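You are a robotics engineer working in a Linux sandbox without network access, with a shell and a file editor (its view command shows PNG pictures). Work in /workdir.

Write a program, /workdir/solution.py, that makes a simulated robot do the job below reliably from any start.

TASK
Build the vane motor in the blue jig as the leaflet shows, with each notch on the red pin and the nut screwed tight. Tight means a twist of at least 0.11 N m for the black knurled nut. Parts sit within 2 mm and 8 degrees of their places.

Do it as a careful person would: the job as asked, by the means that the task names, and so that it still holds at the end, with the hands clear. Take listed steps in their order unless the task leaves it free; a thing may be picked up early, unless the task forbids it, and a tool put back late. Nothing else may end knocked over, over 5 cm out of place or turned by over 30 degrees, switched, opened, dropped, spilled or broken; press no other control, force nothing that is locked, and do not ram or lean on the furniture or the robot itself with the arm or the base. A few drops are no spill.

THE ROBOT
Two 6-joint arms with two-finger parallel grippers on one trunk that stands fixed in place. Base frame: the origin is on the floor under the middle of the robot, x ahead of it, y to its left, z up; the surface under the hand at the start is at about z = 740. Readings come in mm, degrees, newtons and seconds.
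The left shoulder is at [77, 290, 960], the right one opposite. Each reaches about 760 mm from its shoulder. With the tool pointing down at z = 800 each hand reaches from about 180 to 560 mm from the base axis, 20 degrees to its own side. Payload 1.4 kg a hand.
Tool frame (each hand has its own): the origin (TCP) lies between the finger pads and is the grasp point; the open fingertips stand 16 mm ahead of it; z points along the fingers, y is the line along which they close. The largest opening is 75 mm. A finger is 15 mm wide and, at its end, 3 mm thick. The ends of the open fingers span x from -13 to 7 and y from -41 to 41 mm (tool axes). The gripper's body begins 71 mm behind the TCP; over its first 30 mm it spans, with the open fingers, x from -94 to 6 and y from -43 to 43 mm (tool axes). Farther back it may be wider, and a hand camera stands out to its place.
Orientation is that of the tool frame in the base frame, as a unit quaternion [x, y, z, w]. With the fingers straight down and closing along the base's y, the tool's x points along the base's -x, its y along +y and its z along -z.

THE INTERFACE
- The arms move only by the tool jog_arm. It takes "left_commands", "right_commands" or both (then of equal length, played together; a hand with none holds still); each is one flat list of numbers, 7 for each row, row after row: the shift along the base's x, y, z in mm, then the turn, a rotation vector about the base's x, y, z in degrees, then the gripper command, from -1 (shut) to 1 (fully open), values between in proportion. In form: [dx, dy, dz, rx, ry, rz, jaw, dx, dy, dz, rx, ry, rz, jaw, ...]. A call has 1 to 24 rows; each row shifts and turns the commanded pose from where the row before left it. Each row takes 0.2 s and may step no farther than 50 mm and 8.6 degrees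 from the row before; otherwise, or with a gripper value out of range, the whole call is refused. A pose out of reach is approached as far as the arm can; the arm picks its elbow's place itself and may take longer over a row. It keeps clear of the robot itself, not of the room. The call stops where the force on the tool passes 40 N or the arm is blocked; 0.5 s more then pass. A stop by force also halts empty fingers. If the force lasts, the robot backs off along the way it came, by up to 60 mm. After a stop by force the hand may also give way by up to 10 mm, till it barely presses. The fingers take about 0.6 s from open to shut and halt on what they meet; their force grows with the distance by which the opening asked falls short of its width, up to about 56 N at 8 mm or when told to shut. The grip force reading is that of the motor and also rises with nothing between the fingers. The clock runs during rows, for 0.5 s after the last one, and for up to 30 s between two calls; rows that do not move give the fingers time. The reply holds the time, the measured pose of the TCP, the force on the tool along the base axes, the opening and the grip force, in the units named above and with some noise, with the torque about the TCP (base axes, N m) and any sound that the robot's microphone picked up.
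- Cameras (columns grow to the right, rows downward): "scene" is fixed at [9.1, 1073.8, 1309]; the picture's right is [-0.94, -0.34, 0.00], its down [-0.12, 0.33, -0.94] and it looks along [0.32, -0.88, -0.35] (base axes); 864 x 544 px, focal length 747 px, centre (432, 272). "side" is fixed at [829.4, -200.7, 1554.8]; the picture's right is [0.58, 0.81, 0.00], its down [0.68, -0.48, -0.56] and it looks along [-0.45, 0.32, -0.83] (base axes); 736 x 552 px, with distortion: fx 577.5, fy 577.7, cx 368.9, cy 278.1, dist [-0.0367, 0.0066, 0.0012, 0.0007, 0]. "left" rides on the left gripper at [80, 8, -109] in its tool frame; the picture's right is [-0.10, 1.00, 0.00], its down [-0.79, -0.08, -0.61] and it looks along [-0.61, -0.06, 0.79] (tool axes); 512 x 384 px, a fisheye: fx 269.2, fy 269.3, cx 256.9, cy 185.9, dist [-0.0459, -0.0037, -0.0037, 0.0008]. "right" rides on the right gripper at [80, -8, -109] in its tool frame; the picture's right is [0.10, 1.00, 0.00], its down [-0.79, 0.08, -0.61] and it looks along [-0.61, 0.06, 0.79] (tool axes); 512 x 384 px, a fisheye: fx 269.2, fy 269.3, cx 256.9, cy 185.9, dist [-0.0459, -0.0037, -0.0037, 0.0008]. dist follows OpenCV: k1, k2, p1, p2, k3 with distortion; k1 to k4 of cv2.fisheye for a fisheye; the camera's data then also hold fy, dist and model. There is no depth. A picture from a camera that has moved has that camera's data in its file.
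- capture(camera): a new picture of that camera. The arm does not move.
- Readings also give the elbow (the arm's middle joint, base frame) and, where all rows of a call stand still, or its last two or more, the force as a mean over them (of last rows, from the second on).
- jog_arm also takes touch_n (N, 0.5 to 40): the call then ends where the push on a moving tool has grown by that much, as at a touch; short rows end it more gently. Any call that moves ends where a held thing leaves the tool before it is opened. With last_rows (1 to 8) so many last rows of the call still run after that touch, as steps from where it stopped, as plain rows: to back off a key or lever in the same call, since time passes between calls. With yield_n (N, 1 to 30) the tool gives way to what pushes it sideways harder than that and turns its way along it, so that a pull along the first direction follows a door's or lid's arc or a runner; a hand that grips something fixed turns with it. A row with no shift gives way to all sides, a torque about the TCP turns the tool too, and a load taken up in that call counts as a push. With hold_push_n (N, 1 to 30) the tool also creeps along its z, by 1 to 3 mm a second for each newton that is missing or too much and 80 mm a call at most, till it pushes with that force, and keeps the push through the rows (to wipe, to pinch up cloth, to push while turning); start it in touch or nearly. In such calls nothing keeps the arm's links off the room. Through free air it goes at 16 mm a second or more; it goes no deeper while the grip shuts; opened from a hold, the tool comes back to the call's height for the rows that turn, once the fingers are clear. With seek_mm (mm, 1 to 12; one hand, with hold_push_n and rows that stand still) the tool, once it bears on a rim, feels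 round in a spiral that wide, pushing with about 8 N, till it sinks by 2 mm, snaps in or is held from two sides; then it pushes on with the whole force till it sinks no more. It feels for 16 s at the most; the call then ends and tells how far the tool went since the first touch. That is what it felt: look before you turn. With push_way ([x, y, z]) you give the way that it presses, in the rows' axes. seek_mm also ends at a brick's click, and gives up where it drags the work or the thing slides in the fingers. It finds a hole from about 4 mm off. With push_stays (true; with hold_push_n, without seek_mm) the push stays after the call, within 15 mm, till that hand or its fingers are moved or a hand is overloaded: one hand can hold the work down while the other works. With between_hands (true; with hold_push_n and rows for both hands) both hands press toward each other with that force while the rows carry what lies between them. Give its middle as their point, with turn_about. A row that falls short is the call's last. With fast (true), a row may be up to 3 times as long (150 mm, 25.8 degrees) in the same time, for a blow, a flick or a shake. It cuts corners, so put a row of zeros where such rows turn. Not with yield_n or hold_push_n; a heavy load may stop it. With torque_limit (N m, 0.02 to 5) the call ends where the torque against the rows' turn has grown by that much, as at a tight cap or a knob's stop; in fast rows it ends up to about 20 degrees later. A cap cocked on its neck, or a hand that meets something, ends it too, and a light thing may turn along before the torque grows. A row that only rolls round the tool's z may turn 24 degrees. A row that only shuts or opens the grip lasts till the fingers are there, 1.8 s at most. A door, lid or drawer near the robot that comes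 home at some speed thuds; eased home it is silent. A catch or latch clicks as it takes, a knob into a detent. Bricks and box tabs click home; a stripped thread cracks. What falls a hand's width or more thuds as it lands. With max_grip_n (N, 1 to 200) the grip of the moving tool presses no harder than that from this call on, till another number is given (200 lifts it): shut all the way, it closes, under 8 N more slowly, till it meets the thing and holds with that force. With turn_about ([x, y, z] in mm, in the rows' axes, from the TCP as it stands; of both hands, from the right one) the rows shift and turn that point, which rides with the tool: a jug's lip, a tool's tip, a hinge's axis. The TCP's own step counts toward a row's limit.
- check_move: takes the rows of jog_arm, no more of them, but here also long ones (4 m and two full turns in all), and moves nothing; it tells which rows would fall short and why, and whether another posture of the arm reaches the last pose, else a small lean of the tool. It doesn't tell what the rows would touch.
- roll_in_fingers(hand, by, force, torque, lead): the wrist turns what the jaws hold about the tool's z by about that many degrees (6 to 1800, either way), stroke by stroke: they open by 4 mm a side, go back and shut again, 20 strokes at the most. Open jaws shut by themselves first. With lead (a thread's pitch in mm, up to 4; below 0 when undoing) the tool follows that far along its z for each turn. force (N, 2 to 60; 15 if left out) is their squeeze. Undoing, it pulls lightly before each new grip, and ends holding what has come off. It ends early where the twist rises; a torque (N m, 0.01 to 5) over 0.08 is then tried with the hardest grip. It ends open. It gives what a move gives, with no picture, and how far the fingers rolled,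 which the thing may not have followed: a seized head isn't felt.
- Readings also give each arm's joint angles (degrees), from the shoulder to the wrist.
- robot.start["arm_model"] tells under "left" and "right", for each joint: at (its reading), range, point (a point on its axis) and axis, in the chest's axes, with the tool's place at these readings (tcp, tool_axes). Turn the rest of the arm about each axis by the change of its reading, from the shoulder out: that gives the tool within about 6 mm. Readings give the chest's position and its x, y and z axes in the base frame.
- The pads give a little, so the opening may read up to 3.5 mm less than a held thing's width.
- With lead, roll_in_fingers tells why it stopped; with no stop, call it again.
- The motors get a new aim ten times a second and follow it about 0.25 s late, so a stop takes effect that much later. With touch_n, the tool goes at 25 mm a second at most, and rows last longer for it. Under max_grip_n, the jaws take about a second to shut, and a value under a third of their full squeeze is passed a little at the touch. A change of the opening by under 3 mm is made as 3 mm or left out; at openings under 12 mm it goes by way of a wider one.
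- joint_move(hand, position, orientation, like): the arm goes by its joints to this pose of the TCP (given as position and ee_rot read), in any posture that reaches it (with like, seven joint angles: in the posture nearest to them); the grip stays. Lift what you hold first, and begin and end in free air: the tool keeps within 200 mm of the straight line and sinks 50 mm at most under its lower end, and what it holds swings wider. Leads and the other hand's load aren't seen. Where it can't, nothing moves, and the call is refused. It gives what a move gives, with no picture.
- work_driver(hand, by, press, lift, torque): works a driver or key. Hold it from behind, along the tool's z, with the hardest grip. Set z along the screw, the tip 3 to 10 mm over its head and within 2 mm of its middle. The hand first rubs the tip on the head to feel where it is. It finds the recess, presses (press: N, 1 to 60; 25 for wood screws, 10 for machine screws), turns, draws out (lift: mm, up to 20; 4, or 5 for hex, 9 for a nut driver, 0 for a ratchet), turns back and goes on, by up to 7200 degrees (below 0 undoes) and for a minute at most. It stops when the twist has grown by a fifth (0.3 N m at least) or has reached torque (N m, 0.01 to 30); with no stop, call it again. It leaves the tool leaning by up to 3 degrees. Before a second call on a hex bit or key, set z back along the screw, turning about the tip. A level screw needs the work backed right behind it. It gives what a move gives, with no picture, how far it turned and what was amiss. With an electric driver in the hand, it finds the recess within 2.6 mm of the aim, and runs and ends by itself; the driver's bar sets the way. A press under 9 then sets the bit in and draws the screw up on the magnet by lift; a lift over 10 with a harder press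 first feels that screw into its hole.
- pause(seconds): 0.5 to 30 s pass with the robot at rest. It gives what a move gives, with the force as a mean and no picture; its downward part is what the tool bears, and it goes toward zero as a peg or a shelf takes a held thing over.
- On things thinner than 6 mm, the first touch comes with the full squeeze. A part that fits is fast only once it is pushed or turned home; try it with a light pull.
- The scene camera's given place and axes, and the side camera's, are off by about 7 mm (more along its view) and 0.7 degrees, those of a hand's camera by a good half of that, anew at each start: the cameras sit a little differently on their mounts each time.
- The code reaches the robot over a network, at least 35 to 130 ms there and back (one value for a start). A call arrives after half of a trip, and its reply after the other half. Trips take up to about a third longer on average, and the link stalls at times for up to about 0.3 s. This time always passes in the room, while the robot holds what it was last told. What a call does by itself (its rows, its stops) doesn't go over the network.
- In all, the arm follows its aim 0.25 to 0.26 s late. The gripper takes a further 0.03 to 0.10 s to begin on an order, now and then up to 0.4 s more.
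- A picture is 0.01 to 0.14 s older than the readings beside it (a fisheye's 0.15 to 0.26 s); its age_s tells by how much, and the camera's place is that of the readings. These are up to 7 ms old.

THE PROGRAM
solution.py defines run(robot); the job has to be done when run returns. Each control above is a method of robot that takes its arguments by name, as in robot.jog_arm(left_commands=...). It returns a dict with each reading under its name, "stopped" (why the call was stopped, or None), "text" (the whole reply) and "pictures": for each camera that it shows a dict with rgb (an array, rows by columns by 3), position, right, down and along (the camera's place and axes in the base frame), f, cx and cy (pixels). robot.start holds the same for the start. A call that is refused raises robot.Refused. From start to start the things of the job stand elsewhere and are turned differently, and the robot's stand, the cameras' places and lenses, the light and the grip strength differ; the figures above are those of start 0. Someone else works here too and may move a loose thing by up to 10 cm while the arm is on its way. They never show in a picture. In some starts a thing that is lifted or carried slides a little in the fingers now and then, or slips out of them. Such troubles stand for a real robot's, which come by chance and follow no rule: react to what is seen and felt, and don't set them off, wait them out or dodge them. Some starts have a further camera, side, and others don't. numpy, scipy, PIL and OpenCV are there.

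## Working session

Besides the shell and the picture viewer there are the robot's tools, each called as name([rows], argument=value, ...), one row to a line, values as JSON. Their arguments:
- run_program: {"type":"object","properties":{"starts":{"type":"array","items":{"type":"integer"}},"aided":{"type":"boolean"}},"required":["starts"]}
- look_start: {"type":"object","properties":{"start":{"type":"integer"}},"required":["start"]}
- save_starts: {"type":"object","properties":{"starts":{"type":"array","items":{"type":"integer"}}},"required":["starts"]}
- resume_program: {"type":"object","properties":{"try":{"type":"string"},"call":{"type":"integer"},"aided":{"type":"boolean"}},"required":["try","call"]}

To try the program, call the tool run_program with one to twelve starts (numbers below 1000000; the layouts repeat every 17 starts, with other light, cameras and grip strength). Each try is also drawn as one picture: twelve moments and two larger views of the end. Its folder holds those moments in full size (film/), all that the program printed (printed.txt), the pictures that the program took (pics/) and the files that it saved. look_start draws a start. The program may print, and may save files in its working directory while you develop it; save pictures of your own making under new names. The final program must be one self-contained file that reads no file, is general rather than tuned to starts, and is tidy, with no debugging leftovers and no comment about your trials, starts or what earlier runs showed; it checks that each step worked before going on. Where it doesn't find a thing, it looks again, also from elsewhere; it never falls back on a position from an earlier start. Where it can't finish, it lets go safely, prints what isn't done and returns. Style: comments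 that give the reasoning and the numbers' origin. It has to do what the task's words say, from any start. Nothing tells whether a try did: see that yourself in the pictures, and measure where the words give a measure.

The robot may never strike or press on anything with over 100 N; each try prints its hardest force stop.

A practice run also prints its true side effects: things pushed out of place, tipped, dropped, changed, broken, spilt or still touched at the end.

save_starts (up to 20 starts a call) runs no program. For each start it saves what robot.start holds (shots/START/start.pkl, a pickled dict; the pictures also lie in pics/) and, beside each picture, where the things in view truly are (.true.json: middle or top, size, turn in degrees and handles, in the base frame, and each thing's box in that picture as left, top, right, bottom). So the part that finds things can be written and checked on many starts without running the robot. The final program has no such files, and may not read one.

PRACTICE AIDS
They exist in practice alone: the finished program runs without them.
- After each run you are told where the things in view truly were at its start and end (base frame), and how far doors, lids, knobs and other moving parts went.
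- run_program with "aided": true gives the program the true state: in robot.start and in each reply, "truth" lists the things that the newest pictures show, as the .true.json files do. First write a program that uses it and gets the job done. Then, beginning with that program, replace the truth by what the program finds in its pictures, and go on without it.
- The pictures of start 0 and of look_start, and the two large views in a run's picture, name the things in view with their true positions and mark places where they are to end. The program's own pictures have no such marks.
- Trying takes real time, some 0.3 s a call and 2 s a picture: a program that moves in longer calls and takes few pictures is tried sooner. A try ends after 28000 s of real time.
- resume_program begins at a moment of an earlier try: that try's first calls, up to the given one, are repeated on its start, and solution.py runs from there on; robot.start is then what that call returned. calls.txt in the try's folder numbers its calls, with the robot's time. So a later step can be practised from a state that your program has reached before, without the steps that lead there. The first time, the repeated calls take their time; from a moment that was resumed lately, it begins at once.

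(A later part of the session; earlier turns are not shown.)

```bash
cd /workdir && cat src/g_job.py
```

```text
# ---------------------------------------------------------------- taking a thing and seating it

def report(twist):  # DEBUG
    return (twist * [1, 1, 1, 57.3, 57.3, 57.3]).round(1)  # DEBUG


SIGHT = rotation([0, -np.arctan2(80, 125), 0])  # tool axes, turned so that z runs from the camera to the fingertips


class Hole:
    """Where round the believed place the way in may lie, given the spots that were tried in vain."""

    SPOTS = np.stack(np.meshgrid(*[np.arange(-3, 3.1, 0.25)] * 2), -1).reshape(-1, 2)

    def __init__(self, play):
        self.play, self.chance = play, np.exp(-0.5 * (self.SPOTS ** 2).sum(1))

    def missed(self, spot):
        self.chance *= 1 - 0.6 * np.exp(-0.5 * (((self.SPOTS - spot) / self.play) ** 2).sum(1))

    def likeliest(self):
        return self.SPOTS[self.chance.argmax()]


class Hand:
    """One arm's dealings with one thing."""

    def __init__(self, bench, way):
        self.bench, self.way, self.arm, self.thing = bench, way, way.arm, way.thing
        self.shape, self.part = way.thing.shape, PARTS[way.thing.shape]
        self.held = self.gripped = inverse(way.hold)  # the thing in the tool frame: now, and at the grip
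        self.jig = bench.calibration.jig  # as this hand's newest picture shows it
        self.seat, self.touched = way.seat, False
        self.place = inverse(self.jig) @ way.seat.frame

    def holding(self):
        """The pads give, so the opening reads up to 3.5 mm under the width."""
        return self.arm.jaw == -1 and max(1.5, self.part.width - 4.5) < self.arm.opening < self.part.width + 2

    def hover(self):
        """Looks down on the thing from the safe height."""
        self.bench.call(self.arm)
        self.arm.set_jaw(75)
        frame = self.thing.frame
        self.arm.travel(raised(frame @ self.way.hold, max(30, SAFE - frame[2, 3] - self.part.tips)))
        if not self.bench.check_round(self.thing, self.arm.look()):
            self.thing.balked.append(heading(self.arm.tool()))
            raise Lost(f'the {self.shape.name} is not where it was')

    def feel_bench(self):
        """Finds a small thing's distance: it lies where the line of sight meets the bench that the tips touch."""
        arm = self.arm
        if arm.touch_down(raised(self.thing.frame @ self.way.hold, -self.part.tips)):
            picture = arm.look()
            level = min(carry(picture.tool, picture.fingers.corners(side))[:, 2].min() for side in (1, -1))
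            sight = self.thing.frame[:3, 3] - picture.camera[:3, 3]
            guess = pose(sight * (level - self.thing.frame[2, 3]) / sight[2]) @ self.thing.frame
            fit = best_fit(self.shape, search(self.shape, guess, picture, 4, 0.8) + [guess], picture,
                           spread([3, 3, 0.1], 0.3), blockers=self.bench.things(self.thing))
            print('   felt', fit.count, round(fit.support, 2), report(gap(self.thing.frame, fit.frame)), 'level', round(level, 1), arm.reply[arm.hand + '_ft_force'])  # DEBUG
            if fit.support > 0.5:
                self.bench.update(self.thing, fit.frame)

    def close_in(self):
        """Brings the open fingers round the thing, until they stand well for the grip.

        The fingers centre the thing between them, and the picture tells where it sits along
        them. But a thin part needs the right height, and a vane needs the right corner.
        """
        arm, part, goal = self.arm, self.part, self.thing.frame @ self.way.hold
        allowed = np.array([1.2, 2.5, 3.0] if self.shape is VANE else [2.0, 2.5, 1.2 if part.top - part.tips < 8 else 2.5])
        for attempt in range(7):
            miss = gap(goal, arm.tool())
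            along = miss[:3] @ upright(0, 0, 0, heading(arm.tool()))[:3, :3] + 1.5 * UP * (self.shape is VANE)
            print('   at', along.round(1), report(miss)[3:])  # DEBUG
            if (np.abs(along) < allowed * (1 + attempt / 5)).all():
                return
            if attempt > 0 and along[2] > 6:
                break
            if np.abs(along[:2]).max() < 4 and abs(along[2]) < allowed[2]:
                arm.peck(goal, TIPS.mean(0), 0, False)
            else:
                arm.drop_in(goal)
        self.thing.balked.append(heading(goal))
        raise Trouble(f'the fingers do not get round the {self.shape.name}')

    def take(self):
        arm, part, hold = self.arm, self.part, self.way.hold
        arm.set_jaw(part.wide)
        arm.travel(raised(self.thing.frame @ hold, part.top - part.tips + 11))
        before, picture = self.thing.frame, arm.look()
        there = self.bench.check(self.thing, picture, 10)
        if self.shape in (NUT, UPTURNED):
            self.bench.check_nut(self.thing, picture)
        if self.thing.shape is not self.shape or abs(yaw_of(inverse(before) @ self.thing.frame)) > 20:
            raise Trouble(f'the {self.shape.name} is turned otherwise than it seemed from above')
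        if not there:
            raise Lost(f'the {self.shape.name} is not where it was')
        if part.small and self.thing.frame[2, 3] < TABLE + 10:
            self.feel_bench()
            arm.drop_in(self.thing.frame @ hold)
        else:
            arm.line(self.thing.frame @ hold, 50)
        self.close_in()
        arm.grip(0)
        arm.play(max_grip_n=200)
        print('   gripped', arm.opening, arm.reply[arm.hand + '_finger_force'])  # DEBUG
        picture = arm.look()
        if not self.holding():
            self.thing.balked.append(heading(picture.tool))
            raise Lost(f'the fingers shut without the {self.shape.name}')
        if self.thing.slot is not None:
            self.bench.check(self.thing, picture, 4)
        self.gripped = inverse(picture.tool) @ self.thing.frame
        self.gripped[1, 3] = 0
        self.see_held(picture, [(pose(SIGHT[:, 0] * x), 0.05) for x in (-3, -1.5, 1.5, 3)], 0)
        if self.shape in PLATES:
            frame = picture.tool @ self.held
            self.held = inverse(picture.tool) @ to_notch(frame, picture, frame)
        self.gripped = self.held
        self.thing.slot, self.thing.balked, arm.load = None, [], part.weight

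    def see_held(self, picture, changes, strictness):
        """Measures how the thing sits in the fingers: as at the grip, or after one of the changes.

        The smaller the thing, the less one picture tells about its distance, so there each fit
        keeps to its guess. A change has to earn its handicap in support, and each millimetre
        by which a guess needs correcting counts against it by the strictness.
        """
        if not self.holding():
            raise Lost(f'the {self.shape.name} is not in the fingers')
        doubt, axes = spread([1.2, 0.5, self.part.width / 100], [1, 1.5, 1.5]), picture.tool[:3, :3] @ SIGHT
        self.held, least = self.gripped, 0
        for change, handicap in [(np.eye(4), 0), *changes] * (self.shape is not VANE):  # a vane hardly shows
            guess = picture.tool @ change @ self.gripped
            fit = Fit(self.shape, guess, [picture], doubt, axes)
            merit = fit.support - handicap - strictness * abs(gap(guess, fit.frame)[:3] @ axes[:, 0])
            if handicap == 0 or merit > least and fit.support > 0.5: print('   held', fit.count, round(fit.support, 2), report(gap(self.gripped, inverse(picture.tool) @ fit.frame)), 'total', report(gap(inverse(self.way.hold), inverse(picture.tool) @ fit.frame)), 'anew' * (handicap > 0), round(merit, 2))  # DEBUG
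            if merit > least and fit.support > 0.5:
                self.held, least = inverse(picture.tool) @ fit.frame, merit
            if handicap == 0 and merit > 0.75:
                break
        LOG.notes.append(('held', len(LOG.log), self.shape.name, inverse(picture.camera) @ picture.tool @ self.held, inverse(picture.camera) @ picture.tool @ self.gripped))  # DEBUG

    def see_jig(self, picture, span=0):
        """Fits the jig, so that the arm's remaining errors drop out of the place of the seat."""
        blockers = self.bench.stack(self.jig) + [Thing(self.shape, picture.tool @ self.held)] * self.holding()
        guesses = [self.jig] + (search(JIG, self.jig, picture, span, 1.5) if span else [])
        fit = best_fit(JIG, guesses, picture, spread(3, 0.7), blockers=blockers, reach=6)
        print('   jig', fit.count, round(fit.support, 2), report(gap(self.jig, fit.frame)), 'tilt', round(tilt_of(fit.frame), 2))  # DEBUG
        LOG.notes.append(('jig', len(LOG.log), 'jig', inverse(picture.camera) @ fit.frame))  # DEBUG
        if fit.support > 0.5:
            self.jig = fit.frame
        if self.shape is VANE:  # the rotor has some play in its socket
            rotor = self.bench.built[2]
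            blockers = [thing for thing in blockers if thing.shape is not ROTOR]
            fit = Fit(ROTOR, self.jig @ rotor.frame, [picture], spread([0.7, 0.7, 0.3], [0.2, 0.2, 4]), blockers=blockers)
            print('   rotor', fit.count, round(fit.support, 2), report(gap(self.jig @ rotor.frame, fit.frame)))  # DEBUG
            if fit.support > 0.6:
                frame = inverse(self.jig) @ fit.frame
                frame = upright(*np.clip(frame[:2, 3], -0.8, 0.8), rotor.frame[2, 3], yaw_of(frame))
                self.place, rotor.frame = frame @ inverse(rotor.frame) @ self.place, frame

    def see(self, span=0):
        """The thing may slide toward the fingertips, and once it has met something, swing between the pads."""
        picture, middle = self.arm.look(), pose(TIPS.mean(0))
        slides = [(pose(UP * slide), 0.05) for slide in (2, 4, 6)]
        swings = [(moved(middle, np.radians([0, 0, 0, 0, swing, 0])) @ inverse(middle), 0.1)
                  for swing in (-20, -12, -6, 6, 12, 20) if self.touched]
        self.see_held(picture, slides + swings, 0.2)
        self.see_jig(picture, span)
        drift = self.way.hold @ self.held
        if tilt_of(drift) > 10 or (self.part.period and abs(yaw_of(drift)) > 15):
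            raise Trouble(f'the {self.shape.name} sits askew in the fingers')

    def target(self, rise, spot=(0, 0)):
        """The tool's pose that holds the thing this far over its seat."""
        return self.jig @ raised(self.place, rise) @ pose((*spot, 0)) @ inverse(self.held)

    def miss(self):
        """How far the thing is from its seat, as a twist in the seat's axes."""
        return gap(np.eye(4), inverse(self.jig @ self.place) @ self.arm.tool() @ self.held)

    def approach(self):
        """Looks from well over the jig, and comes down to the gate; the aim is set right before anything is near."""
        arm, seat = self.arm, self.seat
        arm.travel(self.target(seat.clear + 16), self.part.tips)
        self.see(8)
        arm.follow([arm.reaching(self.target(rise)) for rise in sorted({seat.gate + 5, seat.clear + 5})[::-1]], 60)
        self.see()

    def press(self, ledge):
        """Follows the thing down for as long as it sinks, and returns the height at which it stops."""
        while max(0.5, self.seat.aim + 2.5) < (rise := self.miss()[2]) < ledge - 1:
            ledge = rise
            self.arm.line(self.target(max(rise - 14, self.seat.aim)), 40, False)
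            print('  lower', report(self.miss()), self.arm.reply[self.arm.hand + '_ft_force'])  # DEBUG
        return rise

    def insert(self):
        """Pecks at the gate until the thing goes in, and so on at every later ledge, until it is seated."""
        arm, seat = self.arm, self.seat
        self.approach()
        ledge, hole, blocked = seat.gate, Hole(seat.play), False
        for attempt in range(24):
            miss, spot = self.miss(), hole.likeliest()
            askew = np.hypot(*(miss[:2] - spot)) > 3.5 or np.degrees(np.hypot(*miss[3:5])) > (3 if self.shape is VANE else 1.5) + attempt / 8
            print('  over', round(ledge, 1), report(miss), spot, 'askew' * int(askew), 'high' * int(miss[2] > seat.gate + 11))  # DEBUG
            if miss[2] > seat.gate + 11:  # it has come down on the end of the thread
                self.approach()
                continue
            if askew:
                arm.drop_in(self.target(ledge + 4, spot))
            else:
                lift = blocked or miss[2] < ledge + 1.5
                arm.peck(self.target(ledge, spot), self.held[:3, 3], min(8, ledge - seat.aim), lift)
                self.touched = True
                print('  peck', report(self.miss()), arm.reply[arm.hand + '_ft_force'])  # DEBUG
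                if (rise := self.press(ledge)) < ledge - 2.5:
                    ledge, hole = rise, Hole(seat.play)
            blocked = not askew
            self.see()
            # The fingers may be what stops it: a thing that stays a little high, but right
            # over its seat, is let go in the end, and the look afterward decides.
            miss = self.miss()
            if miss[2] < seat.loose + 1.5 * (attempt > 5 and np.hypot(*miss[:2]) < 0.8):
                return
            if blocked:
                hole.missed(miss[:2])
        raise Trouble(f'the {self.shape.name} does not go in')

    def set_down(self, seat):
        """Stands the thing on the bench, going down until it no longer follows."""
        self.place = inverse(self.jig) @ seat.frame
        self.arm.travel(self.target(12), 35)  # of all things the rotor hangs lowest
        self.arm.touch_down(self.target(0))
        print('  set down', report(gap(self.jig @ self.place, self.arm.tool() @ self.held)), self.arm.reply[self.arm.hand + '_ft_force'], np.degrees(self.arm.joints).round())  # DEBUG
        self.let_go(self.part.wide)

    def put_aside(self):
        """Stands the thing at the free place that this grip reaches best."""
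        grips, obstacles = self.way.grips, self.bench.obstacles(self.thing)
        tables = [(grips.taking(stop, obstacles)[self.way.grip[0]], stop) for stop in self.bench.stops(self.thing)]
        costs, stop = min(tables, key=lambda pair: pair[0].min())
        self.set_down(Seat(stop @ upright(0, 0, 0, (costs.argmin() - self.way.grip[1]) * grips.step)))

    def let_go(self, opening):
        """Opens the fingers and draws them straight up, clear of the thing."""
        arm = self.arm
        self.thing.frame = arm.tool() @ self.held
        self.bench.update(self.thing, self.thing.frame)
        arm.load = 0
        arm.grip(opening)
        arm.line(raised(arm.tool(), max(25, self.shape.high[2] - self.part.tips + 10)), 60)
        arm.grip(75)
        arm.play()

    def lies_home(self, picture):
        """Whether a picture shows the part in its seat. If it shows it higher up, that place is kept."""
        home, blockers = self.jig @ self.place, [Thing(JIG, self.jig), *self.bench.stack(self.jig)]
        if self.shape is VANE:  # its edges are lost in the slot's, but its red top is plain
            top = carry(home, [[x, y, 23.6] for x in range(-4, 5, 2) for y in (-1, 0, 1)])
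            red = picture.red(top) & picture.in_view(top, blockers)
            print('  placed', red.sum(), round(red.mean(), 2), report(np.zeros(6)), [(t['centre'], t['yaw'], t['tilt']) for t in LOG.log[-1][2].get('truth', []) if 'vane' in t['name'] and t['centre'][2] > 770])  # DEBUG
            LOG.notes.append(('placed', len(LOG.log), 'vane'))  # DEBUG
            return red.sum() >= 4
        fit = best_fit(self.shape, [raised(home, rise) for rise in (0, 2, 4, 7)], picture,
                       spread([0.7, 0.7, 1.5], [2, 2, 4]), blockers=blockers)
        print('  placed', fit.count, round(fit.support, 2), report(gap(home, fit.frame)), [(t['centre'], t['yaw'], t['tilt']) for t in LOG.log[-1][2].get('truth', []) if t['name'].split()[-1] in self.shape.name and t['centre'][2] > 760])  # DEBUG
        LOG.notes.append(('placed', len(LOG.log), self.shape.name, inverse(picture.camera) @ fit.frame))  # DEBUG
        if fit.support < 0.5:
            return False
        if self.shape is NUT:  # the bearing has much its outline; only the nut is a third as bright as the plate
            top, plate = (picture.colours(carry(fit.frame, hoop(*circle)))[:, 0] for circle in ((9, 16), (24, -11)))
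            if np.median(top) > 0.42 * np.percentile(plate, 75):
                return False
        self.bench.update(self.thing, fit.frame)
        if self.shape is ROTOR:  # its square has some play in the socket
            self.place = self.place @ upright(0, 0, 0, yaw_of(inverse(home) @ fit.frame))
        return gap(home, fit.frame)[2] < 2

    def verify(self):
        """Looks whether the part lies home, if need be from more sides; if so it counts as built in."""
        for view in [None, *self.bench.views_of(self.arm, self.jig @ self.place, 3)]:
            if view is not None:
                self.arm.travel(view)
            picture = self.arm.look()
            self.see_jig(picture, 0 if view is None else 8)
            if self.lies_home(picture):
                self.bench.loose.remove(self.thing)
                self.bench.built.append(Thing(self.shape, upright(*self.place[:3, 3], yaw_of(self.place))))
                return
        raise Trouble(f'the {self.shape.name} does not lie home')


class Spanner(Hand):
    """Screws the nut down in strokes, as far round as an arm can go without letting go."""

    TRAVEL, PITCH = 8, 1.25  # from where the nut catches down to the bearing, and of the thread
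    OPENING = 50
    # The robot's stop goes by the torque beyond its own friction, so 0.16 N m pass the 0.11 asked.
    # At this squeeze the pads slip near 0.27 N m, which keeps a late stop from harming the thread.
    TORQUE, SQUEEZE = 0.16, 40

    def __init__(self, bench):
        grips, frame = Grips(bench.arms, NUT), raised(bench.calibration.jig @ bench.built.pop().frame, -self.TRAVEL)
        grip, sweep = grips.longest_turn(frame, (0, self.TRAVEL), self.OPENING, bench.obstacles())
        super().__init__(bench, Way(0, Thing(NUT, frame), grips, grip, Seat(frame)))
        self.sweep, self.rise = min(sweep - YAW_STEP, 200), self.TRAVEL
        self.idle = [0.1]  # torque readings of strokes that ran free: the wrist's own friction
        print('== spanner call', LOG.base + len(LOG.log), self.arm.hand, grips.kinds[grip[0]][1:], 'cost 0 sweep', self.sweep)  # DEBUG
        if self.sweep < 40:
            raise Trouble('no arm can turn the nut')

    def arc(self, end, rise):
        """Joint waypoints round the shaft, to this many degrees clockwise from the start of a stroke."""
        start = wrapped(-yaw_of(inverse(self.jig @ self.place) @ self.arm.tool() @ self.held) - 100) + 100
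        return [self.arm.reaching(self.jig @ self.place @ upright(0, 0, rise, -angle) @ self.way.hold)
                for angle in np.linspace(start, end, int(abs(end - start) / 10) + 2)[1:]]

    def measure(self):
        """Finds how high the nut still stands, and brings the open fingers round it."""
        picture = self.arm.look()
        self.see_jig(picture, 6)
        seat = self.jig @ self.place
        fit = best_fit(NUT, [raised(seat, self.rise + change) for change in (0, -2, 2)], picture, spread([0.4, 0.4, 3], 0.3))
        if fit.support > 0.45:
            self.rise = np.clip(gap(seat, fit.frame)[2], 0, self.TRAVEL)
        print('  nut', fit.count, round(fit.support, 2), round(gap(seat, fit.frame)[2], 1), 'hand', report(self.miss()), [(t['centre'][2], t['yaw']) for t in LOG.log[-1][2].get('truth', []) if 'nut' in t['name']])  # DEBUG
        for _ in range(3):
            if np.abs(self.miss()[:3] - UP * self.rise).max() > 2.5:
                self.arm.drop_in(self.target(self.rise))

    def stroke(self, degrees, speed):
        """Grips, turns, lets go and turns back; tells whether the nut resisted."""
        arm = self.arm
        arm.grip(0)
        arm.play(max_grip_n=self.SQUEEZE)
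        if not self.holding():
            raise Trouble('the fingers shut without the nut')
        self.rise = max(0, self.rise - degrees / 360 * self.PITCH)
        stop = arm.follow(self.arc(degrees, self.rise - 1), speed, False, torque_limit=self.TORQUE)
        # The robot may miss a twist that rises within a row; then the reading at the end shows it.
        twist = arm.reply[arm.hand + '_ft_torque'][2]
        resisted = 'torque' in stop or 'left the tool' in stop or twist > np.median(self.idle) + self.TORQUE
        self.idle += [twist] * (not stop and not resisted)
        resisted &= self.holding()  # fingers that have slid off the top tell nothing
        print('   stroke', degrees, report(self.miss()), arm.reply[arm.hand + '_ft_force'], twist, arm.opening, arm.reply[arm.hand + '_finger_force'], stop[:90] or None)  # DEBUG
        arm.grip(self.OPENING)
        arm.play()
        arm.follow(self.arc(0, self.rise))
        return resisted

    def tighten(self):
        """The nut is tight when it is seen down on the bearing and resists two strokes in a row.

        Pads that slip fast over the knurl may show little torque, so near the end every
        other stroke is a short, slow one.
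        """
        self.bench.call(self.arm)
        self.arm.set_jaw(self.OPENING)
        self.arm.travel(self.target(self.rise + 10))
        self.see_jig(self.arm.look(), 8)
        self.arm.line(self.target(self.rise), 50)
        resisted, short = 0, False
        for _ in range(int(self.TRAVEL / self.PITCH * 360 / self.sweep) + 24):
            self.measure()
            if resisted > 1 and self.rise < 2:
                return
            if resisted > 3:
                raise Trouble(f'the nut jams {self.rise:.0f} mm over the bearing')
            short = resisted > 0 or (self.rise < 1.2 and not short)
            resisted = resisted + 1 if self.stroke(*((30, 20) if short else (self.sweep, 160))) else 0
        raise Trouble('the nut does not get tight')


# ---------------------------------------------------------------- the job

def stacked(height, clear, gate, loose=1.5):
    """A seat on the jig's axis, from heights over the bench."""
    return Seat(upright(0, 0, height), clear - height, gate - height, loose)


# The leaflet's order. The posts end at 67, the rotor's body at 57.5, its shaft at 70.5, its thread
# at 84. The fingers cannot follow the upper bearing into its pocket, nor a vane into its slot:
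# those are let go once they are guided, and slide the rest of the way.
STEPS = [(BEARING, stacked(21, 67, 24, 1.6)), (LOWER_PLATE, stacked(24, 67, 67)), (ROTOR, stacked(8, 34, 34)),
         (CYLINDER, stacked(34, 84, 67)), *[(VANE, Seat(None, 23.3, 23.3, 19.5, 17, (1.0, 0.5)))] * 4,
         (UPPER_PLATE, stacked(58, 84, 70.5)), (BEARING, stacked(63, 84, 70.5, 5)), (NUT, stacked(79, 84, 84, 2.5))]
PATIENCE = 12  # mishaps in one job, after which it is given up


class Job:
    def __init__(self, robot):
        self.arms = [Arm(robot, hand) for hand in ('left', 'right')]
        self.bench = Bench(self.arms)
        self.hand, self.spanner, self.failures = None, None, 0

    def seats(self, shape, seat):
        """The places that are still open for this shape."""
        jig = self.bench.calibration.jig
        if isinstance(shape, Fallen):  # it is first righted on the bench, and taken anew from there
            thing = next(thing for thing in self.bench.loose if thing.shape is shape)
            return [Seat(stop @ upright(0, 0, 0, yaw) @ shape.swung) for stop in self.bench.stops(thing) for yaw in (0, 180)]
        if shape is not VANE:
            return [seat.at(jig @ seat.frame)]
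        slots = [self.bench.built[2].frame @ upright(0, 0, 26.2, yaw) @ pose((14.7, 0, 0)) for yaw in range(0, 360, 90)]
        return [seat.at(jig @ slot) for slot in slots if all(apart(slot, part.frame) > 7 for part in self.bench.built)]

    def plan(self, shape, seat):
        """The next move: straight into the jig, or if that is too awkward, to a stop on the bench."""
        bench, grips, seats = self.bench, Grips(self.arms, shape), self.seats(shape, seat)
        things = [thing for thing in bench.loose if thing.shape is shape]
        things = [thing for thing in things if apart(thing.frame, bench.calibration.jig) < 45] or things
        taking = [grips.taking(thing.frame, bench.obstacles(thing), thing.balked) for thing in things]
        putting = [grips.putting(seat, bench.obstacles(things[0])) for seat in seats]
        ways = [[grips.best_way(thing, seat, take, put, grips.turns()) for seat, put in zip(seats, putting)]
                for thing, take in zip(things, taking)]
        # The vanes are paired with the slots so that none is left with a slot that it cannot reach.
        count = min(len(things), len(seats))
        pairings = [list(zip(some, others)) for some in itertools.combinations(range(len(things)), count)
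                    for others in itertools.permutations(range(len(seats)), count)]
        pairs = min(pairings, key=lambda pairs: sum(min(ways[t][s].cost, 20) for t, s in pairs))
        t, s = min(pairs, key=lambda pair: ways[pair[0]][pair[1]].cost)
        best, thing, put = ways[t][s], things[t], putting[s] if shape is VANE else np.min(putting, axis=0)
        # A stop is a second move, which counts as much as a cost of 3.
        if best.cost > taking[t].min() + put.min() + 3:
            for stop in bench.stops(thing):
                stopping = grips.taking(stop, bench.obstacles(thing))
                way = grips.by_way_of(thing, Seat(stop), taking[t], stopping, put)
                way.cost += 3
                best = min(best, way, key=lambda way: way.cost)
        if best.cost == np.inf and self.arms[0].bend > 15:
            for arm in self.arms:  # better a shaky arm than none
                arm.bend -= 7
            return self.plan(shape, seat)
        if best.cost == np.inf:
            raise Trouble(f'no arm can bring the {shape.name} to the jig')
        best.taking = taking[t][best.grip]
        return best

    def move(self, shape, seat):
        """Makes one move; the plan is made anew if the close look shows things otherwise."""
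        shape = next(thing.shape for thing in self.bench.loose if thing.shape.name == shape.name)
        for _ in range(3):
            way = self.plan(shape, seat)
            print('==', shape.name + ' off its foot' * isinstance(shape, Fallen), 'call', LOG.base + len(LOG.log), way.arm.hand, way.grips.kinds[way.grip[0]][1:], 'cost', round(way.cost, 1), 'at', way.thing.frame[:2, 3].round(), 'to', way.seat.frame[:3, 3].round(), 'yaws', [round(heading(f @ way.hold)) for f in (way.thing.frame, way.seat.frame)])  # DEBUG
            self.hand = hand = Hand(self.bench, way)
            hand.hover()
            costs = way.grips.taking(way.thing.frame, self.bench.obstacles(way.thing), way.thing.balked)
            if costs[way.grip] < way.taking + 0.8:
                break
        hand.take()
        if way.seat.gate == 0:
            return hand.set_down(way.seat)
        checkpoint(self)  # DEBUG
        hand.insert()
        hand.let_go(hand.part.ajar)
        hand.verify()

    def tighten(self):
        self.hand = self.spanner
        self.hand.tighten()

    def free_hand(self):
        """Takes the working hand up, and stands what it still holds on the bench."""
        hand = self.hand
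        if hand is self.spanner or not hand.holding():
            hand.arm.load = 0
            if hand.arm.jaw == -1:
                hand.arm.grip(hand.part.ajar)
            hand.arm.line(raised(hand.arm.tool(), 30), 60, False)
        else:
            hand.put_aside()

    def recover(self, trouble):
        """Puts things right for another try of the step that went wrong."""
        self.failures += 1
        if self.hand is None or self.failures > PATIENCE:
            raise trouble
        print(f'Trying again, because {trouble}.')
        print('!!', trouble)  # DEBUG
        try:
            self.free_hand()
        except Trouble as further:
            return self.recover(further)
        if isinstance(trouble, Lost) and self.hand is not self.spanner:
            self.bench.seek(self.hand.thing)

    def attempt(self, step, *arguments):
        """Tries one step and tells whether it worked."""
        checkpoint(self)  # DEBUG
        self.hand = None
        try:
            step(*arguments)
        except Trouble as trouble:
            self.recover(trouble)
            return False
        return True

    def build(self):
        self.bench.survey()
        while len(self.bench.built) < len(STEPS):
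            if self.spanner: break  # DEBUG
            self.attempt(self.move, *STEPS[len(self.bench.built)])
        if self.spanner: self.bench.built.append(Thing(NUT, raised(self.spanner.place, 8)))  # DEBUG
        self.spanner = Spanner(self.bench)
        while not self.attempt(self.tighten):
            pass
        self.hand = None

    def left_to_do(self):
        parts = [] if self.spanner else [shape.name for shape, _ in STEPS[len(self.bench.built):]]
        return ', '.join([f'fit the {name}' for name in parts] + ['tighten the nut'])

    def withdraw(self):
        """Stands down whatever is still held, and takes both hands away from the work."""
        if self.hand is not None:
            self.free_hand()
        for arm in self.arms:
            self.bench.park(arm)


def run(robot):
    job = Job(robot) if not RESUME else resumed(robot)
    try:
        job.build()
    except Trouble as trouble:
        print(f'Not done: {job.left_to_do()}. Stopped because {trouble}.')
    try:
        job.withdraw()
    except Trouble as trouble:
        print(f'Not done: take the hands away. Stopped because {trouble}.')
```

```bash
cd /workdir && cat src/a_geometry.py
```

```text
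"""Builds the vane motor in the blue jig, part by part, as the leaflet shows.

The arms are soft and their readings are degrees off, while the parts fit
within half a millimetre. So every thing is located by fitting the edges of its
model to the hand cameras' pictures, each arm is calibrated on the fixed jig,
and the last tenths of a millimetre are left to light contact.

Lengths are in mm. Poses are 4 x 4 matrices. Angles are in radians, except for
yaws, leans and the constants, which are in degrees.
"""
import itertools

import cv2
import numpy as np
from scipy.ndimage import uniform_filter1d
from scipy.spatial.transform import Rotation

TABLE = 740.0  # height of the bench top, as the task gives it
UP = np.array([0.0, 0.0, 1.0])


class Trouble(Exception):
    """A step did not work; the text says what was seen or felt."""


class Lost(Trouble):
    """The thing is neither in the fingers nor where it was."""


# ---------------------------------------------------------------- poses
# Most of these also take whole arrays of poses, so that many grips can be judged at once.

CROSS = np.cross(np.eye(3)[:, None], np.eye(3))


def skew(vector):
    return np.einsum('ijk,...j->...ik', CROSS, vector)


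def rotation(vector):
    turn, angle = skew(vector), np.linalg.norm(vector, axis=-1)[..., None, None] / np.pi
    return np.eye(3) + np.sinc(angle) * turn + np.sinc(angle / 2) ** 2 / 2 * turn @ turn


def rotation_vector(matrix):
    sine = np.einsum('ijk,...kj->...i', CROSS, matrix) / 2
    angle = np.arctan2(np.linalg.norm(sine, axis=-1), (np.einsum('...ii', matrix) - 1) / 2)
    return sine / np.sinc(angle / np.pi)[..., None]


def squared(axes):
    """The rotation whose columns are nearest to three rounded axes."""
    left, _, right = np.linalg.svd(np.transpose(axes))
    return left @ right


def pose(position=(0, 0, 0), axes=np.eye(3)):
    result = np.zeros(np.broadcast_shapes(np.shape(position)[:-1], axes.shape[:-2]) + (4, 4))
    result[..., :3, :3], result[..., :3, 3], result[..., 3, 3] = axes, position, 1
    return result


def upright(x, y, z, yaw=0.0):
    return pose((x, y, z), rotation(UP * np.radians(yaw)))


def tipped(height, degrees):
    """A frame at this height whose z axis is tipped toward +x."""
    return pose(UP * height, rotation([0, np.radians(degrees), 0]))


def inverse(frame):
    return np.linalg.inv(frame)


def carry(frame, points):
    return np.asarray(points) @ frame[:3, :3].T + frame[:3, 3]


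def moved(frame, twist):
    """The frame shifted by twist[:3] and turned about its origin by twist[3:]."""
    return pose(frame[..., :3, 3] + twist[..., :3], rotation(twist[..., 3:]) @ frame[..., :3, :3])


def raised(frame, height):
    return pose(UP * height) @ frame


def gap(start, end):
    """The twist that moves one frame onto another."""
    turn = end[..., :3, :3] @ start[..., :3, :3].swapaxes(-1, -2)
    return np.concatenate([end[..., :3, 3] - start[..., :3, 3], rotation_vector(turn)], -1)


def lever(offset):
    """Turns a twist about one point into the twist about a point that lies at this offset."""
    result = np.eye(6)
    result[:3, 3:] = -skew(offset)
    return result


def yaw_of(frame):
    return np.degrees(np.arctan2(frame[..., 1, 0] - frame[..., 0, 1], frame[..., 0, 0] + frame[..., 1, 1]))


def tilt_of(frame):
    return np.degrees(np.arccos(np.clip(frame[2, 2], -1, 1)))


def wrapped(degrees, period=360):
    return (degrees + period / 2) % period - period / 2


def ramp(value, low, high):
    """0 at low and beyond, 1 at high and beyond."""
    return np.clip((value - low) / (high - low), 0, 1)


def apart(first, second):
    """Level distance between two frames."""
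    return np.linalg.norm(first[:2, 3] - second[:2, 3])


def hoop(radius, height, angles=range(0, 360, 10)):
    """Points on a level circle round the z axis."""
    angles = np.radians(angles)
    return np.c_[radius * np.cos(angles), radius * np.sin(angles), np.full(len(angles), height)]


def tool_axes(yaw, lean):
    """Fingers down with their wide side toward yaw, the tips swung forward by lean."""
    return rotation(UP * np.radians(yaw)) @ rotation([0, np.pi - np.radians(lean), 0])


def heading(tool):
    """The yaw that tool_axes was given."""
    return yaw_of(tool * [-1, 1, -1, 1])


def spread(shift, turn):
    """Six standard deviations of a pose, from millimetres and degrees."""
    return np.r_[np.ones(3) * shift, np.ones(3) * np.radians(turn)]


# ---------------------------------------------------------------- models of the things

SPACING = 1.6  # between samples on an edge: 3 pixels at the fingertips


class Prism:
    """An upright column, round (size is a radius) or square-cornered (two sides)."""

    def __init__(self, size, foot, top, at=(0, 0), mode='add'):
        self.round = np.isscalar(size)
        self.half = size if self.round else np.array(size) / 2
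        self.foot, self.top, self.at, self.mode = foot, top, np.array(at, float), mode

    def holds(self, points):
        x, y, z = points[:, 0] - self.at[0], points[:, 1] - self.at[1], points[:, 2]
        if self.round:
            within = x * x + y * y < self.half ** 2
        else:
            within = (np.abs(x) < self.half[0]) & (np.abs(y) < self.half[1])
        return within & (z > self.foot) & (z < self.top)

    def levels(self):
        """Heights at which upright edges are sampled; too short ones are left out."""
        count = int((self.top - self.foot) / SPACING)
        return np.linspace(self.foot, self.top, count + 2)[1:-1] if count > 2 else []

    def edges(self):
        """Rows of a point and the normals of the two faces that meet in it."""
        if self.round:
            angles = np.linspace(0, 2 * np.pi, int(2 * np.pi * self.half / SPACING) + 4, False)
            rim = [(self.half * n, n) for n in np.c_[np.cos(angles), np.sin(angles)]]
        else:
            rim = [(self.half * (side * n + along * n[::-1]), side * n)
                   for n in np.eye(2) for side in (1, -1)
                   for along in np.linspace(-1, 1, int(2 * self.half @ n[::-1] / SPACING) + 3)[1:-1]]
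        rows = [[*(xy + self.at), z, *n, 0, *UP] for z in (self.foot, self.top) for xy, n in rim]
        if not self.round:
            rows += [[*(self.half * [x, y] + self.at), z, 1, 0, 0, 0, 1, 0]
                     for x in (1, -1) for y in (1, -1) for z in self.levels()]
        return np.array(rows)


class Shape:
    """A thing made of prisms, with its foot at z = 0 and any notch toward +x."""

    posture = np.eye(4)

    def __init__(self, name, *prisms):
        self.name, self.prisms = name, prisms
        rows = [prism.edges() for prism in prisms]
        source = np.repeat(np.arange(len(rows)), [len(row) for row in rows])
        points, first, second = np.split(np.concatenate(rows), 3, axis=1)
        self.low, self.high = points.min(0) - 0.1, points.max(0) + 0.1
        # A real edge has matter in one or three of the four quarters round it.
        quarters = sum(self.holds(points + 0.05 * (a * first + b * second)).astype(int)
                       for a in (1, -1) for b in (1, -1))
        painted = np.array([p.mode == 'paint' for p in prisms])[source] & (quarters == 2)
        real = (quarters % 2 == 1) | (painted & ~self.holds(points + 0.05 * UP))
        real &= (points[:, 2] > 0) | (name != 'holder')  # its white foot is lost in its own shadow
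        self.points, self.tangents = points[real], np.cross(second, first)[real]
        self.source = source[real]
        self.radius = np.linalg.norm(self.points[:, :2], axis=1).max()
        # The outline is what shows from straight above, and so from most sides.
        self.outline = (self.tangents[:, 2] == 0) & (self.points[:, 2] > 1)
        for way in ([0.1, 0, 1], [-0.1, 0, 1], [0, 0.1, 1], [0, -0.1, 1]):
            self.outline &= ~self.hides(self.points, 1e4 * np.array(way))

    def holds(self, points):
        result = ((points > self.low) & (points < self.high)).all(-1)
        near, solid = points[result], np.zeros(result.sum(), bool)
        for prism in self.prisms:
            if prism.mode != 'paint':
                solid[prism.holds(near)] = prism.mode == 'add'
        result[result] = solid
        return result

    def covers(self, points, margin=0.0):
        """Which points lie under or over the shape, or within the margin of that."""
        xy, result = points[..., :2], False
        for prism in self.prisms:
            if prism.mode == 'add' and prism.round:
                result |= np.linalg.norm(xy - prism.at, axis=-1) < prism.half + margin
            elif prism.mode == 'add':
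                result |= (np.abs(xy - prism.at) < prism.half + margin).all(-1)
        return result

    def hides(self, points, eye):
        """Which points (in this shape's frame) it hides from the eye."""
        rays = eye - points
        rays /= np.linalg.norm(rays, axis=1)[:, None]
        steps = np.r_[0.3, 1, np.arange(2, 110, 1.7)]
        return self.holds(points[:, None] + rays[:, None] * steps[:, None]).any(1)

    def seen_from(self, eye):
        """Points, tangents and prism numbers of the edges and silhouettes in view."""
        rows = [np.c_[self.points, self.tangents, self.source]]
        for number, prism in enumerate(self.prisms):
            if prism.round and prism.mode == 'add':
                way = eye[:2] - prism.at
                opening = np.arccos(min(1, prism.half / np.linalg.norm(way)))
                for angle in np.arctan2(way[1], way[0]) + np.array([opening, -opening]):
                    xy = prism.at + prism.half * np.array([np.cos(angle), np.sin(angle)])
                    rows += [[[*xy, z, *UP, number]] for z in prism.levels()]
        rows = np.concatenate(rows)
        rows = rows[~self.hides(rows[:, :3], eye)]
        return rows[:, :3], rows[:, 3:6], rows[:, 6]

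    def profile(self, eye):
        """Points and tangents of the edges by which the shape is sought."""
        return self.points[self.outline], self.tangents[self.outline]


class Fallen(Shape):
    """A shape that is off its foot, until a swing about y by so many degrees makes the better shape of it.

    posture: the frame of the standing model. prisms: its rough bulk.
    """

    def __init__(self, standing, posture, swing, better, *prisms):
        super().__init__(standing.name, *prisms)
        self.standing, self.posture, self.better = standing, posture, better
        self.righted = posture @ inverse(better.posture)  # the better shape's frame in this one's
        self.swung = tipped(0, 90 - swing) @ inverse(self.righted)  # this frame after the swing, over a place

    def seen_from(self, eye):
        points, tangents, source = self.standing.seen_from(carry(inverse(self.posture), eye))
        return carry(self.posture, points), tangents @ self.posture[:3, :3].T, source

    def profile(self, eye):
        return self.seen_from(eye)[:2]


# The sizes were measured by fitting these models to pictures from many sides.
RED_PIN = (27.74, 0)
JIG = Shape(
    'jig', Prism((89, 89), 0, 5.7), Prism((133, 23), 0, 4.7),
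    Prism(4.15, 4.7, 7.4, (57, 0)), Prism(4.15, 4.7, 7.4, (-57, 0)), Prism(39.7, 5.7, 23.7),
    Prism(15.6, 19.5, 23.7, mode='cut'), Prism((9.5, 9.5), 8, 19.5, mode='cut'),
    Prism(2.3, 23.7, 64, RED_PIN),
    Prism(2.42, 23.7, 64, (-24.26, 20.55)), Prism(2.42, 23.7, 64, (-24.26, -20.55)))
BEARING = Shape('bearing', Prism(14, 0, 8), Prism(6.5, 0, 8, mode='cut'),
                Prism(11.8, 0, 8, mode='paint'), Prism(8.4, 0, 8, mode='paint'))
LOWER_PLATE = Shape('lower plate', Prism(29, 0, 10), Prism(7, 0, 10, mode='cut'),
                    Prism((8, 6.1), 0, 10, (28.6, 0), 'cut'))
UPPER_PLATE = Shape('upper plate', *LOWER_PLATE.prisms, Prism(15.6, 6, 10, mode='cut'))
CYLINDER = Shape('cylinder', Prism(29, 0, 24), Prism(22.4, 0, 24, (-2, 0), 'cut'),
                 Prism((8, 6.1), 0, 24, (28.6, 0), 'cut'))
ROTOR = Shape(
    'rotor', Prism(19.7, 26.2, 49.5),
    *(Prism((14, 4.8), 26.2, 49.5, (x, 0), 'cut') for x in (16.2, -16.2)),
    *(Prism((4.8, 14), 26.2, 49.5, (0, y), 'cut') for y in (16.2, -16.2)),
    Prism(5.9, 49.5, 62.5), Prism(3.8, 62.5, 76), Prism(5.9, 12, 26.2), Prism((8, 8), 0, 12))
VANE = Shape('vane', Prism((10, 4), 0, 23))
NUT = Shape('nut', Prism(13.4, 4.6, 16), Prism(9, 0, 4.6), Prism(4, 0, 16, mode='cut'))
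# A toppled rotor rests between two of its slots; its thread points toward +x.
FALLEN = Fallen(ROTOR, tipped(19.7, 90) @ upright(0, 0, -37.85, 45), 90, ROTOR,
                Prism((23.3, 39.4), 0, 39.4), Prism((76, 12), 14, 26))
# A nut that has dropped may lie on its knurl or its face. So low over the bench the hand
# has room for a swing of 80 degrees; from there the nut tips the rest of the way.
LYING = Fallen(NUT, tipped(13.4, 90) @ pose(UP * -10.3), 80, NUT, Prism((16, 26.8), 0, 26.8))
UPTURNED = Fallen(NUT, tipped(16, 180), 80, LYING, Prism(13.4, 0, 16))
HOLDER = Shape('holder', Prism((192, 48), 0, 10.7), Prism((48, 48), 0, 32.7, (72, 0)),
               Prism(6.5, 10, 32.7, (72, 0), 'cut'))
PLATES = (LOWER_PLATE, UPPER_PLATE)
BOSS, NOTCH, THREAD, SQUARE = 1, 2, 6, 8  # the numbers of those prisms in their shapes
ENDS = {FALLEN: (THREAD, SQUARE), LYING: (BOSS,)}  # what tells which way round these lie
VANE_SLOTS = (-80, -46, -12, 22)  # along the holder; each vane stands across it, 4 mm over its foot


class Thing:
    """A shape and where it is believed to be; for a vane in the holder, also its slot."""

    def __init__(self, shape, frame, slot=None):
        self.shape, self.frame, self.slot = shape, frame, slot
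        self.balked = []  # the headings of grips that have failed on it


TIPS = np.array([[7, 0, 16], [-6, 0, 16]])  # the ends of the fingertips' edge, in the tool frame


class Fingers:
    """The gripper at one opening, in the tool frame, as measured in its own pictures."""

    DEPTHS = [-16, 0, 8, 12, 20, 35, 52]                 # behind the TCP
    THICK = [2.8, 5.6, 6.9, 7.7, 11.05, 17.2, 24.5]
    BACK = [-6, -21, -29, -33, -41, -60, -96]            # the wide side's edge
    FRONT = 7                                            # the flat side, toward the camera

    def __init__(self, opening):
        self.half = opening / 2

    def corners(self, side):
        return np.array([[x, side * (self.half + y), -depth]
                         for depth, thick, back in zip(self.DEPTHS, self.THICK, self.BACK)
                         for x, y in ((self.FRONT, 0), (self.FRONT, thick), (back, 0))])

    def clearance(self, points):
        """About how far the nearest of the points is from fingers, body, camera and its rod."""
        x, y, depth = points[..., 0], np.abs(points[..., 1]) - self.half, -points[..., 2]
        finger = np.max([x - self.FRONT, 0.7 * (np.interp(depth, self.DEPTHS, self.BACK) - x),
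                         -y, y - np.interp(depth, self.DEPTHS, self.THICK), -16 - depth], axis=0)
        body = np.max([50 - depth, x - 10, -98 - x, y + self.half - 65], axis=0)
        camera = (np.abs((points - [87, 0, -118]) @ rotation([0, -0.66, 0])) - [24, 26, 14]).max(-1)
        rod = np.max([110 - depth, x - 105, -x, y + self.half - 22], axis=0)
        return np.min([finger, body, camera, rod], axis=(0, -1))

    def seen_from(self, eye):
        """The silhouettes: the flat side's outer edge, the inner face's far edge, the tip."""
        rows = []
        for side in (1, -1):
            outer = np.arange(-14.5, 42, 1.5)
            outer = np.c_[0 * outer + self.FRONT,
                          side * (self.half + np.interp(outer, self.DEPTHS, self.THICK)), -outer]
            inner = np.linspace([-12, side * (self.half + 0.7), 11], [-40, side * (self.half + 0.7), -30], 25)
            tip = np.linspace([7, side * (self.half + 1.2), 16], [7, side * (self.half + 1.8), 16], 8)
            rows += [np.c_[line, np.gradient(line, axis=0)] for line in (outer, inner, tip)]
        rows = np.concatenate(rows)
        return rows[:, :3], rows[:, 3:] / np.linalg.norm(rows[:, 3:], axis=1)[:, None], 0 * rows[:, 0]
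```

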